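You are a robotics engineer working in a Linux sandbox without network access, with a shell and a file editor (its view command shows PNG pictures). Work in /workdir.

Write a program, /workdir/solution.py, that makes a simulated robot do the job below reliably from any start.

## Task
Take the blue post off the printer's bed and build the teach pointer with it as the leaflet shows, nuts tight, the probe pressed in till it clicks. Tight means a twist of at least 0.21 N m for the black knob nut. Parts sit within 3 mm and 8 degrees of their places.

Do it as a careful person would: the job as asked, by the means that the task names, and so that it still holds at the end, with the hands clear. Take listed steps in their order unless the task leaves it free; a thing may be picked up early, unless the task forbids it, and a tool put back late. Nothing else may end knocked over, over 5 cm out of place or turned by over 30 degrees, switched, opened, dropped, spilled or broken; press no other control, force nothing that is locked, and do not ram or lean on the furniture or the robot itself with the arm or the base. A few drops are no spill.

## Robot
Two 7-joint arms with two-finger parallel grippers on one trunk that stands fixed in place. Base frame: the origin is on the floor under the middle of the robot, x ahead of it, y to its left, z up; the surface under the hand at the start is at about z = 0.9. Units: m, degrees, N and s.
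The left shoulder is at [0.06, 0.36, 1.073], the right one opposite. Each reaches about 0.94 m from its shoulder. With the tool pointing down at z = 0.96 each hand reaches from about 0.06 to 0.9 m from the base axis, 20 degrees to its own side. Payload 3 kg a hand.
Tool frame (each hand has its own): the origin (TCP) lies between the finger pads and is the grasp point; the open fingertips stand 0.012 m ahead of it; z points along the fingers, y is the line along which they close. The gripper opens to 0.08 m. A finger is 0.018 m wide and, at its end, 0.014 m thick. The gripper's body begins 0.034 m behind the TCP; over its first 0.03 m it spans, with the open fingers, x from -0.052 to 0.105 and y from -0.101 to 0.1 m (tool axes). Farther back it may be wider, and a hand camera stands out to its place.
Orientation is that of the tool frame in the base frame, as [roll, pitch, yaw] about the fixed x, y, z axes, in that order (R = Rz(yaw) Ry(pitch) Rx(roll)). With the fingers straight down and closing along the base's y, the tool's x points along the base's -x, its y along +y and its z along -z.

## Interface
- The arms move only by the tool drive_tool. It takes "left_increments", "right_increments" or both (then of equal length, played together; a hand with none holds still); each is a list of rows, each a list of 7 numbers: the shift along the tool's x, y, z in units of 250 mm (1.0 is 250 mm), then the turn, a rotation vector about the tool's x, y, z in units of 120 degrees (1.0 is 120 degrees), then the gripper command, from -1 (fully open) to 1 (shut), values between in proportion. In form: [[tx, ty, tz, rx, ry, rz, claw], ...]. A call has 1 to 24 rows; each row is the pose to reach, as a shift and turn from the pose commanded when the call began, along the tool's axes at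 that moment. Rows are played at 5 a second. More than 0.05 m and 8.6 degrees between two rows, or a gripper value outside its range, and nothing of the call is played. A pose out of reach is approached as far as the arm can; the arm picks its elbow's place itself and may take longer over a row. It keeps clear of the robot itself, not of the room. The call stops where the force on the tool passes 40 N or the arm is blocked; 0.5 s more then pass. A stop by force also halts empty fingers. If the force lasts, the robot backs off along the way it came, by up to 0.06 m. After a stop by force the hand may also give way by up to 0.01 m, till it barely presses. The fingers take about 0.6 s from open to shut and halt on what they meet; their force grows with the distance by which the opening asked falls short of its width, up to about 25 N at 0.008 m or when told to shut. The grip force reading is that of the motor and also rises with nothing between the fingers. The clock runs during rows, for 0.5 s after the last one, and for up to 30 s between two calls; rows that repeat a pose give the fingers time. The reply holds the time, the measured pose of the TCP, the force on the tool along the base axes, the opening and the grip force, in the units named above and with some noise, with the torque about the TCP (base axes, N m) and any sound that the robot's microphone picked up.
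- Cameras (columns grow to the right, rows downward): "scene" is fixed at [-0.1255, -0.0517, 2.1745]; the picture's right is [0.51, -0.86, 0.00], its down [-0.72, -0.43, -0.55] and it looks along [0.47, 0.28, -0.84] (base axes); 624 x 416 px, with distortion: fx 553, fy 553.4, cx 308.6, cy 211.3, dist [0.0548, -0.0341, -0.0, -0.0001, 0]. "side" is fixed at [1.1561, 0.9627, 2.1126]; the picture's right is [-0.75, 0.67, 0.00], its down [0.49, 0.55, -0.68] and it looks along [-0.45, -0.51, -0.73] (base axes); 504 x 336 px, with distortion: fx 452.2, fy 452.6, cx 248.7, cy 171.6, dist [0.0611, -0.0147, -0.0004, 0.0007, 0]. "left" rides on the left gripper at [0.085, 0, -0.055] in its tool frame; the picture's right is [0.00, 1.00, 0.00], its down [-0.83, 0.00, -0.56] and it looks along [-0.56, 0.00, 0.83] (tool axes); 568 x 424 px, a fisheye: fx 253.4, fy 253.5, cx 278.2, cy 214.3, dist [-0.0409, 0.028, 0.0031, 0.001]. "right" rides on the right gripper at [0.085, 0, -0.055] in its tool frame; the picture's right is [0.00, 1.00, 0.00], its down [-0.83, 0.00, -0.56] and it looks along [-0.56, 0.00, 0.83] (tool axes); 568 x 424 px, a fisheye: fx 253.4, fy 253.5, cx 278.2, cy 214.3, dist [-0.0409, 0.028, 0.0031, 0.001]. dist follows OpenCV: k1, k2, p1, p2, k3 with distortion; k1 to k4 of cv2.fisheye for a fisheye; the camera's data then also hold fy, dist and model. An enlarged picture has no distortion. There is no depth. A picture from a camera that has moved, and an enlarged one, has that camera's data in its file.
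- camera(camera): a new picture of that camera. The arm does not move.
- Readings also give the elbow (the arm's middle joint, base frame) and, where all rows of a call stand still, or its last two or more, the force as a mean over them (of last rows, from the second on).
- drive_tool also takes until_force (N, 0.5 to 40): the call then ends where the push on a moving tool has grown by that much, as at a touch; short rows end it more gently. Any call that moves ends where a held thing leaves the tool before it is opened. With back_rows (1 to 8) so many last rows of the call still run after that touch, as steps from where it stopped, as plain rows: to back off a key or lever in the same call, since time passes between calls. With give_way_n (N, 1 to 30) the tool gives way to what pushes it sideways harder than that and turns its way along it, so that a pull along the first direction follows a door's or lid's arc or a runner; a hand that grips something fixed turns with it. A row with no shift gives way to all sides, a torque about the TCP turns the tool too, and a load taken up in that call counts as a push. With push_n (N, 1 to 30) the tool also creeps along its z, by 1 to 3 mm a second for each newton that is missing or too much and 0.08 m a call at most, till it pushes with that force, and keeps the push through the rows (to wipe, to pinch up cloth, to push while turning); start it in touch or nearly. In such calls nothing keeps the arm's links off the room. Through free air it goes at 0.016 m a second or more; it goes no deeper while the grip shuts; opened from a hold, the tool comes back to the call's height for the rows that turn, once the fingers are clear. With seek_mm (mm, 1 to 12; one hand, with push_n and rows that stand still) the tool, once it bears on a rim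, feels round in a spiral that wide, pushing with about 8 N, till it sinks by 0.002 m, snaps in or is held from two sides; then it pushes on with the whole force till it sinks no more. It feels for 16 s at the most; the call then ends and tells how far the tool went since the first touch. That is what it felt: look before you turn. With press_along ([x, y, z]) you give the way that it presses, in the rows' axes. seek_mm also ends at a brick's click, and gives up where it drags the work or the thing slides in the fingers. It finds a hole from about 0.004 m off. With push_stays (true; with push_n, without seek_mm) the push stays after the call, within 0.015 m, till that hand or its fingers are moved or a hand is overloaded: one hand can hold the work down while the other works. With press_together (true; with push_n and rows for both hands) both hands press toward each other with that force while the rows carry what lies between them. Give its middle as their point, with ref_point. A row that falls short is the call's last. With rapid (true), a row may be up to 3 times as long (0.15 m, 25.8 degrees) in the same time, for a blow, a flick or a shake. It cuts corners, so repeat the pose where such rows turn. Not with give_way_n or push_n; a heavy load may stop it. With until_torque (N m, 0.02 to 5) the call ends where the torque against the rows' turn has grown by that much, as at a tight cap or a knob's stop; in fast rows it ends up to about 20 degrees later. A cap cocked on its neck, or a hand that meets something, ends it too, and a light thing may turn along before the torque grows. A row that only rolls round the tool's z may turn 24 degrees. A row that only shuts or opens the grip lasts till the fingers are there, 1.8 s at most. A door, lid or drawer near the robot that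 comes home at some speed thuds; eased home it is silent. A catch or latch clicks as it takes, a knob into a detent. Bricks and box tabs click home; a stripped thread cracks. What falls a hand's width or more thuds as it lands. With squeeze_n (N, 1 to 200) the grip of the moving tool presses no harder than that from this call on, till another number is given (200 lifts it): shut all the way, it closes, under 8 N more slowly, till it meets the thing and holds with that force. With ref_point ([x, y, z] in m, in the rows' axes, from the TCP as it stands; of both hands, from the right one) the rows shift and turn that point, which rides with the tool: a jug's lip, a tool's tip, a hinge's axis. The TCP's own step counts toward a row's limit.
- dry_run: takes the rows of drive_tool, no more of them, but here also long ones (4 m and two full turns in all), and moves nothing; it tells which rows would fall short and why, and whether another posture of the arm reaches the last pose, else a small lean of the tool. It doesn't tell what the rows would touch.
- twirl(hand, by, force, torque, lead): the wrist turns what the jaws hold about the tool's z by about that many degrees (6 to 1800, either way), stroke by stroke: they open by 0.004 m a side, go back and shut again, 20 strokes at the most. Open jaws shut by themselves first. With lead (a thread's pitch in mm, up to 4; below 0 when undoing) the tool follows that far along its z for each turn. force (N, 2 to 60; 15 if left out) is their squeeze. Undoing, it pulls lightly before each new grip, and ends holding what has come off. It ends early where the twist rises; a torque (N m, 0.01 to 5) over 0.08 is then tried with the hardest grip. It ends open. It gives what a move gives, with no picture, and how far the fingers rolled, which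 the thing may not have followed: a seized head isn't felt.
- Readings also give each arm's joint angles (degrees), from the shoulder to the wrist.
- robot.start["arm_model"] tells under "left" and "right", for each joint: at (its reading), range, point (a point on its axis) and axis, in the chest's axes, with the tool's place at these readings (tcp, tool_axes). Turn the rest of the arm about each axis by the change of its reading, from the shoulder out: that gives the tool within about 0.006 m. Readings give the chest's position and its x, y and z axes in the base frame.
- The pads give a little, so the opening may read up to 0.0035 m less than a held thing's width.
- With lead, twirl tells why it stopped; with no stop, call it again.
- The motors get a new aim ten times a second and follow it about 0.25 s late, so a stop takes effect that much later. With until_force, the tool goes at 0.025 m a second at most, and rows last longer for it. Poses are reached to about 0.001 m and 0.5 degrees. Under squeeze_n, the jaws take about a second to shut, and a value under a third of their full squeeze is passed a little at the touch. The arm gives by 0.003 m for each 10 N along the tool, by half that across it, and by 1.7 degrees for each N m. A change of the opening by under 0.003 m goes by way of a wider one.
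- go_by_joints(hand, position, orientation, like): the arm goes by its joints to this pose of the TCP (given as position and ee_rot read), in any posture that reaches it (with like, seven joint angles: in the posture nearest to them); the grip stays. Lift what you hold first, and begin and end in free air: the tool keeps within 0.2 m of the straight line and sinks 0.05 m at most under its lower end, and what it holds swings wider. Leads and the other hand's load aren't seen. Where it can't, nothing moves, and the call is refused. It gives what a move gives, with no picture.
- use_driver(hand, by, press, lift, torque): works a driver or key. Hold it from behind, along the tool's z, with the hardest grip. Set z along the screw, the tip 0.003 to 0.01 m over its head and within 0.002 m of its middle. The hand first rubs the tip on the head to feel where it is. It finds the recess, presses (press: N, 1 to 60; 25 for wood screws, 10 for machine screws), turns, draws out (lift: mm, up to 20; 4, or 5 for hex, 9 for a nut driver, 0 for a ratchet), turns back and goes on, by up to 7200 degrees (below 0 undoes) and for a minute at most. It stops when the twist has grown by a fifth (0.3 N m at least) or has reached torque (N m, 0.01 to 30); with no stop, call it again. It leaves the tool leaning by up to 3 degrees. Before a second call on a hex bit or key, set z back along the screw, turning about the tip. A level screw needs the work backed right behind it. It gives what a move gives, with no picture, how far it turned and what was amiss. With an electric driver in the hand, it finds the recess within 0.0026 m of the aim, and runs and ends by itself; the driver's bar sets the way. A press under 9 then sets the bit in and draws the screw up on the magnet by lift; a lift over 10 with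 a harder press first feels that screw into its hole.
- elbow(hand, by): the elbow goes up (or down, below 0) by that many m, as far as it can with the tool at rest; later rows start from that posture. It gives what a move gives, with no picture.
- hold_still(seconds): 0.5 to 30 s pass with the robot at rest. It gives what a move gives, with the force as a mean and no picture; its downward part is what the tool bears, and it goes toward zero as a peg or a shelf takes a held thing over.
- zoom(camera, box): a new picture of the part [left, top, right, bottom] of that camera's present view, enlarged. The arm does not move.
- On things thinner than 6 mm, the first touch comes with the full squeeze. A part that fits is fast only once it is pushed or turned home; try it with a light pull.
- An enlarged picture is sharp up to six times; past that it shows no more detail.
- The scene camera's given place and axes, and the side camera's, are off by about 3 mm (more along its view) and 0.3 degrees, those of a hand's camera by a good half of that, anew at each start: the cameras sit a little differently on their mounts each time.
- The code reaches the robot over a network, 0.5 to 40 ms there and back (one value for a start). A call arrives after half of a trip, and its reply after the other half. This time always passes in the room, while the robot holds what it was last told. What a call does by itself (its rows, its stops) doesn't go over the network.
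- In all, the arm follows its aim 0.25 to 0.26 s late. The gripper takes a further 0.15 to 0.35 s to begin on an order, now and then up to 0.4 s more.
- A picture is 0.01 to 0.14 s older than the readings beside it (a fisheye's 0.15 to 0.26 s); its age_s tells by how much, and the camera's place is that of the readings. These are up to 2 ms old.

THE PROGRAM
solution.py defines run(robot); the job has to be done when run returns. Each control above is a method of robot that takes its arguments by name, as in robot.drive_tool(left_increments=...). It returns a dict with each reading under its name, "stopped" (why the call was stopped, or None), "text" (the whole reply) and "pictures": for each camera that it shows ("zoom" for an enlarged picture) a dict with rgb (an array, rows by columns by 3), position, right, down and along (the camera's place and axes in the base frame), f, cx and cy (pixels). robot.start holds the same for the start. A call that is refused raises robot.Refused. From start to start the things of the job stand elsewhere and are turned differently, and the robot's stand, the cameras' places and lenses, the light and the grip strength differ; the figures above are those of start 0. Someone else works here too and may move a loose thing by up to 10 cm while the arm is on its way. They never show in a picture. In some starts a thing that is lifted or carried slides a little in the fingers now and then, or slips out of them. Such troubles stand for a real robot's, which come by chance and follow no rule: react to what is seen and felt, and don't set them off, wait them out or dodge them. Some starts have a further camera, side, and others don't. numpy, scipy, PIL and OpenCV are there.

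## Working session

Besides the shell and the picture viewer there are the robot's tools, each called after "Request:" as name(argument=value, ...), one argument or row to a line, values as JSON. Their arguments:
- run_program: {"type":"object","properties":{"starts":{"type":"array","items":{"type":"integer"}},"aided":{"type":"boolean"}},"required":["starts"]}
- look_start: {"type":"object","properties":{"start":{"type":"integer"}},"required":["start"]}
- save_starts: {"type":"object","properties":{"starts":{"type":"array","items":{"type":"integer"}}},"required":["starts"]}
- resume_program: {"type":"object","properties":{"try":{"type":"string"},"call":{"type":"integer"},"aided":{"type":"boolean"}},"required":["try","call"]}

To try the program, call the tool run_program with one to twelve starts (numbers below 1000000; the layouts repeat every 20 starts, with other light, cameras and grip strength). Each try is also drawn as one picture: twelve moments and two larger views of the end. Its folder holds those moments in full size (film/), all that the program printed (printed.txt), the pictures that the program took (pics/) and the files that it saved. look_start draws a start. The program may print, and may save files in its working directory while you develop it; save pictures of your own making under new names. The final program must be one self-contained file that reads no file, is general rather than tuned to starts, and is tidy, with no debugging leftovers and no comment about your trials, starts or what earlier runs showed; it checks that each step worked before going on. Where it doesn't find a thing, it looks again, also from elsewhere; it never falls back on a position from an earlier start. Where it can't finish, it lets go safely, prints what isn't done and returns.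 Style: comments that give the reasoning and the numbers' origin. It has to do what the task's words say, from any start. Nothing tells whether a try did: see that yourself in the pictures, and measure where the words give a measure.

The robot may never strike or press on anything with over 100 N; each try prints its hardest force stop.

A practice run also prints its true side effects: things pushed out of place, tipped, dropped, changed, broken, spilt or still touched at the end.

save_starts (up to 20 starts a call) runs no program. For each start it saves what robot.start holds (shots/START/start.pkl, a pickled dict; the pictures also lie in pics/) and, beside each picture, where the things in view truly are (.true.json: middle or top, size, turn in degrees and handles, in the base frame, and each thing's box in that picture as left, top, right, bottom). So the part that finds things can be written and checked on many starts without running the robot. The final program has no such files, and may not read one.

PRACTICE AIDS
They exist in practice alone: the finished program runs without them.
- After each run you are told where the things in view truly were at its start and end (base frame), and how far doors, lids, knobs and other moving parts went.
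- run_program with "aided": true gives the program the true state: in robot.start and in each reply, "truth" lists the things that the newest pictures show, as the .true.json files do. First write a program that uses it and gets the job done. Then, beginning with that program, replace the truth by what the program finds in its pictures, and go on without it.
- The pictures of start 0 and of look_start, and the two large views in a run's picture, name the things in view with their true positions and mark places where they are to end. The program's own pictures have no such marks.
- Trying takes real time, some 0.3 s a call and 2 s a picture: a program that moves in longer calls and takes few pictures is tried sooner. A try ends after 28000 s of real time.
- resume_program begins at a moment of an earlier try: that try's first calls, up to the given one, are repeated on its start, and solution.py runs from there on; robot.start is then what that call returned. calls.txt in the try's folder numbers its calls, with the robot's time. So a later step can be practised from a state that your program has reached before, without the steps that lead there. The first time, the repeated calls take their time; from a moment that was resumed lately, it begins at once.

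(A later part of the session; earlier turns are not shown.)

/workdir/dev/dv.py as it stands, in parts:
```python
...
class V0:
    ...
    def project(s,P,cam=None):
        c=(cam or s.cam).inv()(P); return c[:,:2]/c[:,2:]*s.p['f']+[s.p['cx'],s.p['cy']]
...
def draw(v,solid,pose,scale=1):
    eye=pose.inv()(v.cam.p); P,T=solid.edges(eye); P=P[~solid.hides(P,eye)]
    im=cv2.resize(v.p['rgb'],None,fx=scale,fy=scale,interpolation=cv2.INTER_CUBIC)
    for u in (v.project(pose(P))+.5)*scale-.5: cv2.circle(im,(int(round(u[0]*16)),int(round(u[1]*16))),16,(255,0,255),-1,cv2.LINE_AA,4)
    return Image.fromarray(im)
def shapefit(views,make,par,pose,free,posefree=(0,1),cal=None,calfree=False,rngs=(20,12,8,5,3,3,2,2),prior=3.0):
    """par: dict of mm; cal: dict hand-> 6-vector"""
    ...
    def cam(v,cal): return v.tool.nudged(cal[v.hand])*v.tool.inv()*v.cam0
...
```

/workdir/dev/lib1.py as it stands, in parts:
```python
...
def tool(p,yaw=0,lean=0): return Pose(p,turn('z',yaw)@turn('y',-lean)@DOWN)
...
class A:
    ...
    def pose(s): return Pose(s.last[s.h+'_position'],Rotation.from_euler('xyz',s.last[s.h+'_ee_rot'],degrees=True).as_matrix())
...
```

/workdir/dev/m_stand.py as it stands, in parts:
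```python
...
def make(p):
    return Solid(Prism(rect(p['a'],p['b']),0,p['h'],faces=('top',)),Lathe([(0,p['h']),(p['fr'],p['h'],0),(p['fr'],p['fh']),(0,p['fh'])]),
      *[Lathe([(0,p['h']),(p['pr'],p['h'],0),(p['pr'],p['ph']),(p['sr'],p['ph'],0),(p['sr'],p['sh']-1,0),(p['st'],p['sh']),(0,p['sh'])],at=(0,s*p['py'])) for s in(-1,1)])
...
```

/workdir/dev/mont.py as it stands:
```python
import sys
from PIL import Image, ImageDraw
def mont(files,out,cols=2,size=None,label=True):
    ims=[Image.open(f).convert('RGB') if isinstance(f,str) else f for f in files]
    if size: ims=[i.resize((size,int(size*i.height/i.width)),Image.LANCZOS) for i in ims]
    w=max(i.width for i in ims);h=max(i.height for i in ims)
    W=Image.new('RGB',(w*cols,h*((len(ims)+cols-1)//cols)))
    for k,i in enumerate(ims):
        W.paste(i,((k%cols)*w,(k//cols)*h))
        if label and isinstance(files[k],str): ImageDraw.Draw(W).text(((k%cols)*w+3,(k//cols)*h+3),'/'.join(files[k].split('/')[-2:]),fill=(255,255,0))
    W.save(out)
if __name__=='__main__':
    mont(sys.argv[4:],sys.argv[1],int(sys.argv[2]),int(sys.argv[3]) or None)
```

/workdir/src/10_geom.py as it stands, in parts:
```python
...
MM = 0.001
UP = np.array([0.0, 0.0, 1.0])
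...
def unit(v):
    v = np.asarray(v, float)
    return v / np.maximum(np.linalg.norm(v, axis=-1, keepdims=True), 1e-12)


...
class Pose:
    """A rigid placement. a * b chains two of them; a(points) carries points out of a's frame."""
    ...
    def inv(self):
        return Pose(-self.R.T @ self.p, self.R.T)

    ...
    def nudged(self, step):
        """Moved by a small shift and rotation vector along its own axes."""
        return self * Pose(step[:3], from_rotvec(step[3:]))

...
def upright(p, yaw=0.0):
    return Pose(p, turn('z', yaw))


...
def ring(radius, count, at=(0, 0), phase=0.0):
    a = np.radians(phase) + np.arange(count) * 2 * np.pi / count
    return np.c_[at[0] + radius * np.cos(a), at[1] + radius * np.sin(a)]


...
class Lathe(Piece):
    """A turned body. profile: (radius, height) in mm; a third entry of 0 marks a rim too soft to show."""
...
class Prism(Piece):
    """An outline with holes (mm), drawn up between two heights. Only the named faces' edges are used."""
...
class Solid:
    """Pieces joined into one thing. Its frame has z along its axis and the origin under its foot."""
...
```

View /tmp/a.png

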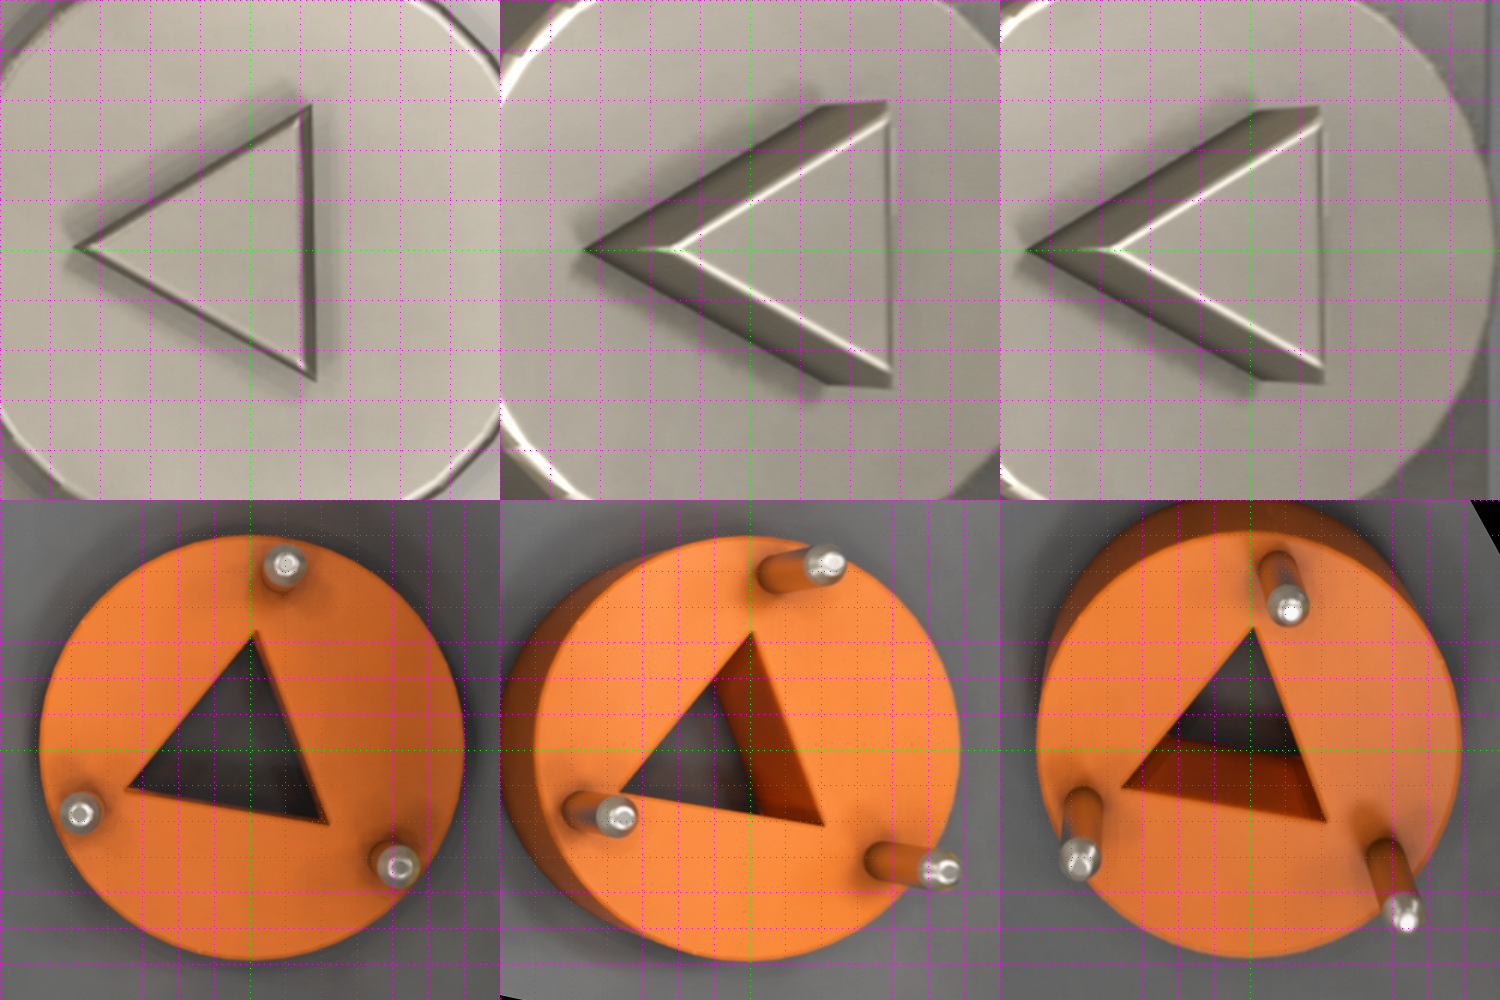

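```bash
cd /workdir/dev; cat >> dv.py <<'EOF'
MOUNT=Pose([0.085,0,-0.055],Rotation.from_euler('xyz',[-34.25,0,90],degrees=True).as_matrix())
CAL4={'left':np.r_[np.array([1.766,2.359,-2.229])*MM,np.radians([-0.018,-0.063,0.008])],'right':np.r_[np.array([0.424,1.351,-3.919])*MM,np.radians([0.125,-0.068,-0.17])]}
def load(pat,cal=CAL4):
    vs=[V0(f) for f in sorted(glob.glob('/workdir/runs/'+pat+'.pkl'))]
    for v in vs: v.cam0=v.tool*MOUNT; v.cam=v.tool.nudged(cal[v.hand])*MOUNT
    return vs
def section(v,pose,half,z0,z1,n=500):
    """rectify on the vertical plane through the axis, facing the camera"""
    e=pose.inv()(v.cam.p); s=unit([-e[1],e[0],0]); sc=n/max(2*half,z1-z0)
    X,Z=np.meshgrid(np.arange(n)/sc-n/sc/2,z1-np.arange(n)/sc)
    u=v.project(pose((X.ravel()[:,None]*s+Z.ravel()[:,None]*UP)*MM)).reshape(n,n,2).astype(np.float32)
    im=cv2.remap(v.p['rgb'],u[...,0],u[...,1],cv2.INTER_CUBIC)
    for k in range(-200,200,10):
        c=int(n/2+k*sc)
        if 0<=c<n: im[::5,c]=(255,0,255) if k else (0,255,0)
        c=int((z1-k)*sc)
        if 0<=c<n: im[c,::5]=(255,0,255) if k else (0,255,0)
    return Image.fromarray(im)
def rectify(v,pose,z,half,n=500,st=10):
    g=(np.arange(n)-n/2)*2*half/n; X,Y=np.meshgrid(g,g)
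    u=v.project(pose(np.c_[X.ravel(),-Y.ravel(),np.full(n*n,z)]*MM)).reshape(n,n,2).astype(np.float32)
    im=cv2.remap(v.p['rgb'],u[...,0],u[...,1],cv2.INTER_CUBIC)
    for k in range(-200,200,st):
        c=int(n/2+k*n/2/half)
        if 0<=c<n: im[::6,c]=(255,0,255) if k else (0,255,0); im[c,::6]=(255,0,255) if k else (0,255,0)
    return Image.fromarray(im)
EOF
cat > m2.py <<'EOF'
from dv import *
Z=.001
ims=[]
ims.append(rectify(load('005_start4/yoke0')[0],upright([.585,.19,.914+Z],-90),10,75))
ims.append(section(load('005_start4/cap2')[0],upright([.665,.231,.9+Z]),25,-10,50))
ims.append(section(load('005_start4/post1')[0],upright([.8495,.067,.989+Z]),25,-15,145))
ims.append(section(load('004_start4/guard2')[0],upright([.661,-.086,.9+Z]),25,-5,55))
ims.append(section(load('004_start4/nut2')[0],upright([.535,-.142,.904+Z]),20,-10,30))
ims.append(section(load('004_start4/probe2')[0],upright([.58,-.175,.904+Z]),25,-5,55))
ims.append(section(load('004_start4/collar2')[0],upright([.614,-.286,.9+Z]),40,-15,65))
ims.append(rectify(load('004_start4/collar0')[0],upright([.614,-.286,.9+Z]),52,30))
ims.append(rectify(load('004_start4/nut0')[0],upright([.535,-.142,.904+Z]),19,20))
mont(ims,'/tmp/a.png',3,450)
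EOF
python3 m2.py
```

```text
(no output)
```

View /tmp/a.png

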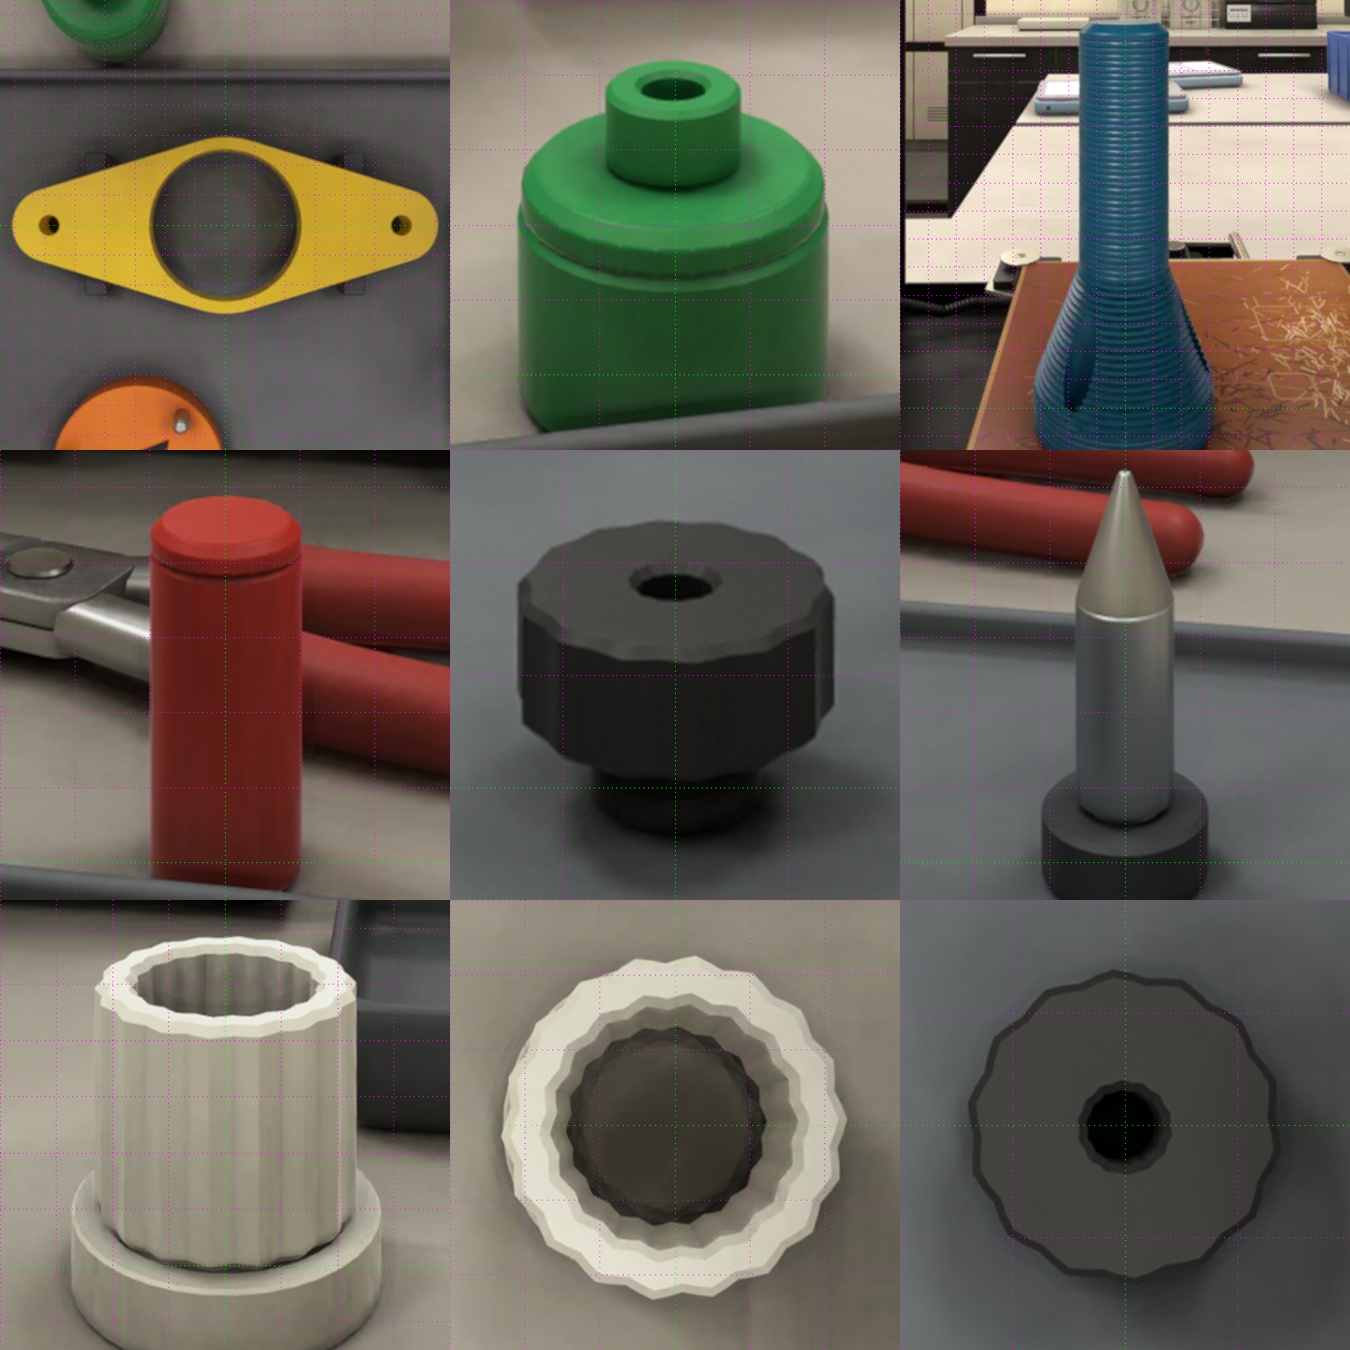

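```bash
cd /workdir/dev; cat > m3.py <<'EOF'
from dv import *
Z=.001; ims=[]
def do(name,views,make,par,pose,free=None,posefree=(0,1),show=(1,2),rngs=(10,8,6,5,4,3,3,2,2)):
    print('==',name)
    par,pose,_=shapefit(views,make,par,pose,free or list(par),posefree=posefree,cal=CAL4,rngs=rngs,prior=1)
    for i in show: ims.append(draw(views[i],make(par),pose))
def ad(p):
    return Solid(Lathe([(0,0),(p['r'],0),(p['r'],p['h']),(0,p['h'])]) if 0 else Prism(ring(p['r'],60),0,p['h'],holes=[ring(p['tr'],3,at=(p['tx'],p['ty']),phase=180+p['ta'])],faces=('top',)),
        *[Lathe([(0,p['h']),(p['pr'],p['h'],0),(p['pr'],p['ph']-1.5,0),(p['pt'],p['ph']),(0,p['ph'])],at=ring(p['R%d'%k],1,phase=180+120*k+(p['a%d'%k] if k else 0))[0]) for k in range(3)])
do('adapter',load('005_start4/adapter?'),ad,dict(r=29.5,h=12,tr=16.5,tx=-1.7,ty=0,ta=0,pr=3,ph=22,pt=1.5,R0=24,R1=24,R2=24,a1=0,a2=0),upright([.5,.22,.904+Z],20),posefree=(0,1,5))
def hull(p):
    a=np.arccos((p['R']-p['r'])/p['d']); pts=[]
    for c,r,a0,a1,n in((p['d'],p['r'],-a,a,12),(0,p['R'],a,np.pi-a,8),(-p['d'],p['r'],np.pi-a,np.pi+a,12),(0,p['R'],np.pi+a,2*np.pi-a,8)):
        t=np.linspace(a0,a1,n); pts.append(np.c_[r*np.sin(t)*-1,c+r*np.cos(t)])
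    return np.vstack(pts)
def yk(p): return Solid(Prism(hull(p),p['lo'],p['h'],holes=[ring(p['hr'],48),ring(p['sr'],12,at=(0,p['s'])),ring(p['sr'],12,at=(0,-p['s']))]))
do('yoke',load('005_start4/yoke?'),yk,dict(R=29.5,r=12,d=58.6,h=10,lo=0,hr=25,sr=3.5,s=58.6),upright([.585,.19,.914+Z],0),posefree=(0,1,5))
def cap(p): return Solid(Lathe([(0,0),(p['r']-1,0,0),(p['r'],1,0),(p['r'],p['h1']),(p['r']-1,p['h1']+.5,0),(p['r']-.6,p['h2']-2,0),(p['r2'],p['h2']),(p['r3'],p['h2']),(p['r3'],p['h3']-1,0),(p['r4'],p['h3']),(p['r5'],p['h3']),(p['r6'],p['h3']-1),(p['r6'],25,0),(0,25)]))
do('cap',load('005_start4/cap?'),cap,dict(r=20.5,h1=22,h2=28,r2=18,r3=9,h3=38,r4=8,r5=5.2,r6=4.2),upright([.665,.231,.9+Z]))
def post(p): return Solid(Lathe([(0,0),(p['R'],0),(p['R'],p['h1'],0),(p['r'],p['h2'],0),(p['r'],p['h3']),(p['rt'],p['h']),(0,p['h'])]))
do('post',load('005_start4/post?'),post,dict(R=31.5,h1=12,h2=54,r=15.6,h3=134,rt=13,h=138),upright([.8495,.067,.989+Z]),show=(0,1))
def guard(p): return Solid(Lathe([(0,0),(p['r'],0),(p['r'],p['h1']),(p['rt'],p['h']),(0,p['h'])]))
do('guard',load('004_start4/guard?')[1:],guard,dict(r=10,h1=44,rt=8.5,h=46),upright([.661,-.086,.9+Z]),show=(0,))
def nut(p): return Solid(Lathe([(0,0),(p['rb'],0),(p['rb'],p['h1'],0),(p['r'],p['h1']),(p['r'],p['h']-.6,0),(p['rt'],p['h']),(p['ri'],p['h']),(3,p['h']-1,0),(3,2,0),(0,2)]))
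do('nut',load('004_start4/nut?'),nut,dict(rb=7.5,h1=7,r=13.7,rt=13,h=19,ri=4),upright([.535,-.142,.904+Z]))
def probe(p): return Solid(Lathe([(0,8),(p['r'],8,0),(p['r'],p['h1']),(.6,p['h'],0),(0,p['h'])]),Lathe([(7,0,0),(p['R'],0),(p['R'],p['H']),(7,p['H'],0)]))
do('probe',load('004_start4/probe?'),probe,dict(r=6.5,h1=34,h=52,R=11,H=8),upright([.58,-.175,.904+Z]),show=(1,))
def collar(p): return Solid(Lathe([(20,0,0),(p['R'],0),(p['R'],p['h1']),(p['r'],p['h1'],0),(p['r'],p['h']-1,0),(p['rt'],p['h']),(p['ri'],p['h']),(p['ri']-1,p['h']-1,0),(p['ri']-1,10,0)]))
do('collar',load('004_start4/collar?'),collar,dict(R=27,h1=10,r=22.8,rt=22,ri=17,h=52),upright([.614,-.286,.9+Z]))
mont(ims,'/tmp/a.png',5,300)
EOF
python3 m3.py
```

```text
== adapter
{'r': 30.04, 'h': 11.06, 'tr': 17.08, 'tx': -2.06, 'ty': 0.56, 'ta': -0.12, 'pr': 2.79, 'ph': 20.76, 'pt': 1.51, 'R0': 24.84, 'R1': 24.46, 'R2': 24.83, 'a1': -0.61, 'a2': -0.01}
pose [500.359 219.849 905.   ] 21.05 0.0 med [0.305 0.423 1.144 1.021]
== yoke
{'R': 29.48, 'r': 12.32, 'd': 58.68, 'h': 9.71, 'lo': -0.24, 'hr': 25.37, 'sr': 3.42, 's': 58.76}
pose [585.019 190.063 915.   ] 0.01 0.0 med [0.153 0.344 0.171 0.187]
== cap
{'r': 20.78, 'h1': 22.0, 'h2': 28.5, 'r2': 18.01, 'r3': 9.12, 'h3': 38.75, 'r4': 8.36, 'r5': 5.08, 'r6': 4.32}
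pose [665.156 231.05  901.   ] 0.0 0.0 med [0.983 0.472 0.59  0.712]
== post
{'R': 31.95, 'h1': 10.22, 'h2': 50.95, 'r': 15.92, 'h3': 133.83, 'rt': 12.37, 'h': 137.44}
pose [850.3    67.716 990.   ] 0.0 0.0 med [0.349 0.521 0.508 0.234]
== guard
{'r': 10.08, 'h1': 44.23, 'rt': 8.54, 'h': 45.73}
pose [661.416 -85.868 901.   ] 0.0 0.0 med [0.554 0.575 0.347]
== nut
{'rb': 8.4, 'h1': 7.92, 'r': 13.88, 'rt': 13.13, 'h': 18.44, 'ri': 4.13}
pose [ 534.901 -142.189  905.   ] 0.0 0.0 med [0.77  0.863 0.583 0.837]
== probe
{'r': 6.59, 'h1': 35.14, 'h': 53.0, 'R': 11.17, 'H': 7.27}
pose [ 579.993 -174.92   905.   ] 0.0 0.0 med [0.586 0.344 0.428 0.355]
== collar
{'R': 27.43, 'h1': 11.31, 'r': 23.33, 'rt': 21.49, 'ri': 17.62, 'h': 51.42}
pose [ 613.896 -286.417  901.   ] 0.0 0.0 med [1.15  0.66  0.769 0.483]
```

View /tmp/a.png

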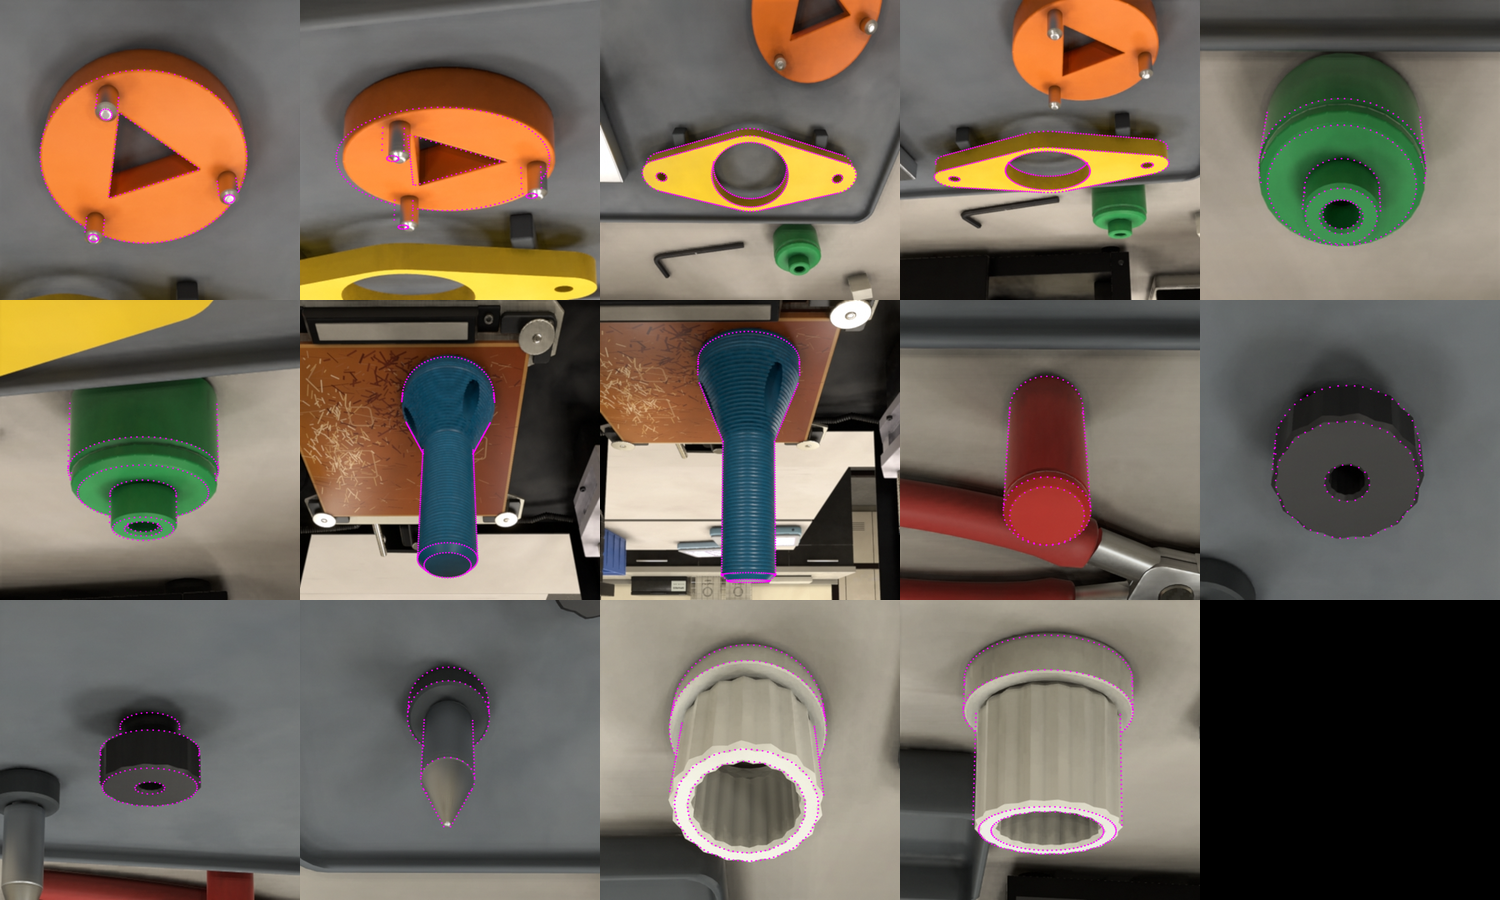

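```bash
cd /workdir/dev; cat > m4.py <<'EOF'
from dv import *
exec(open('m3.py').read().split("do('adapter'")[0])
do('adapter',load('005_start4/adapter[01]'),ad,dict(r=29.7,h=11.5,tr=16.5,tx=-1.7,ty=0,ta=0,pr=3,ph=21.5,pt=1.5,R0=24.6,R1=24.6,R2=24.6,a1=0,a2=0),upright([.5,.22,.904+Z],20),posefree=(0,1,5),show=(0,1))
pose=upright([.8503,.0677,.990],0)
for v in load('005_start4/postb?'):
    n=500;half=35;g=(np.arange(n)-n/2)*2*half/n; X,Y=np.meshgrid(g,-g); r=np.hypot(X,Y)
    z=np.interp(r,[15.9,31.9],[51,10.2])
    u=v.project(pose(np.c_[X.ravel(),Y.ravel(),z.ravel()]*MM)).reshape(n,n,2).astype(np.float32)
    im=cv2.remap(v.p['rgb'],u[...,0],u[...,1],cv2.INTER_CUBIC); im=np.clip(im*2.,0,255).astype(np.uint8)
    for k in range(3):
        c=ring(24.7,1,phase=113+120*k+30)[0]*[1,-1]*n/2/half+n/2
        cv2.circle(im,(int(c[0]),int(c[1])),int(4.3*n/2/half),(255,255,0),1)
    ims.append(Image.fromarray(im))
mont(ims,'/tmp/a.png',3,450)
EOF
python3 m4.py
```

```text
== adapter
{'r': 30.05, 'h': 11.02, 'tr': 17.01, 'tx': -2.04, 'ty': 0.55, 'ta': -0.08, 'pr': 2.78, 'ph': 20.9, 'pt': 1.54, 'R0': 24.89, 'R1': 24.91, 'R2': 24.91, 'a1': 0.02, 'a2': -0.05}
pose [500.371 219.853 905.   ] 21.02 0.0 med [0.304 0.361]
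```

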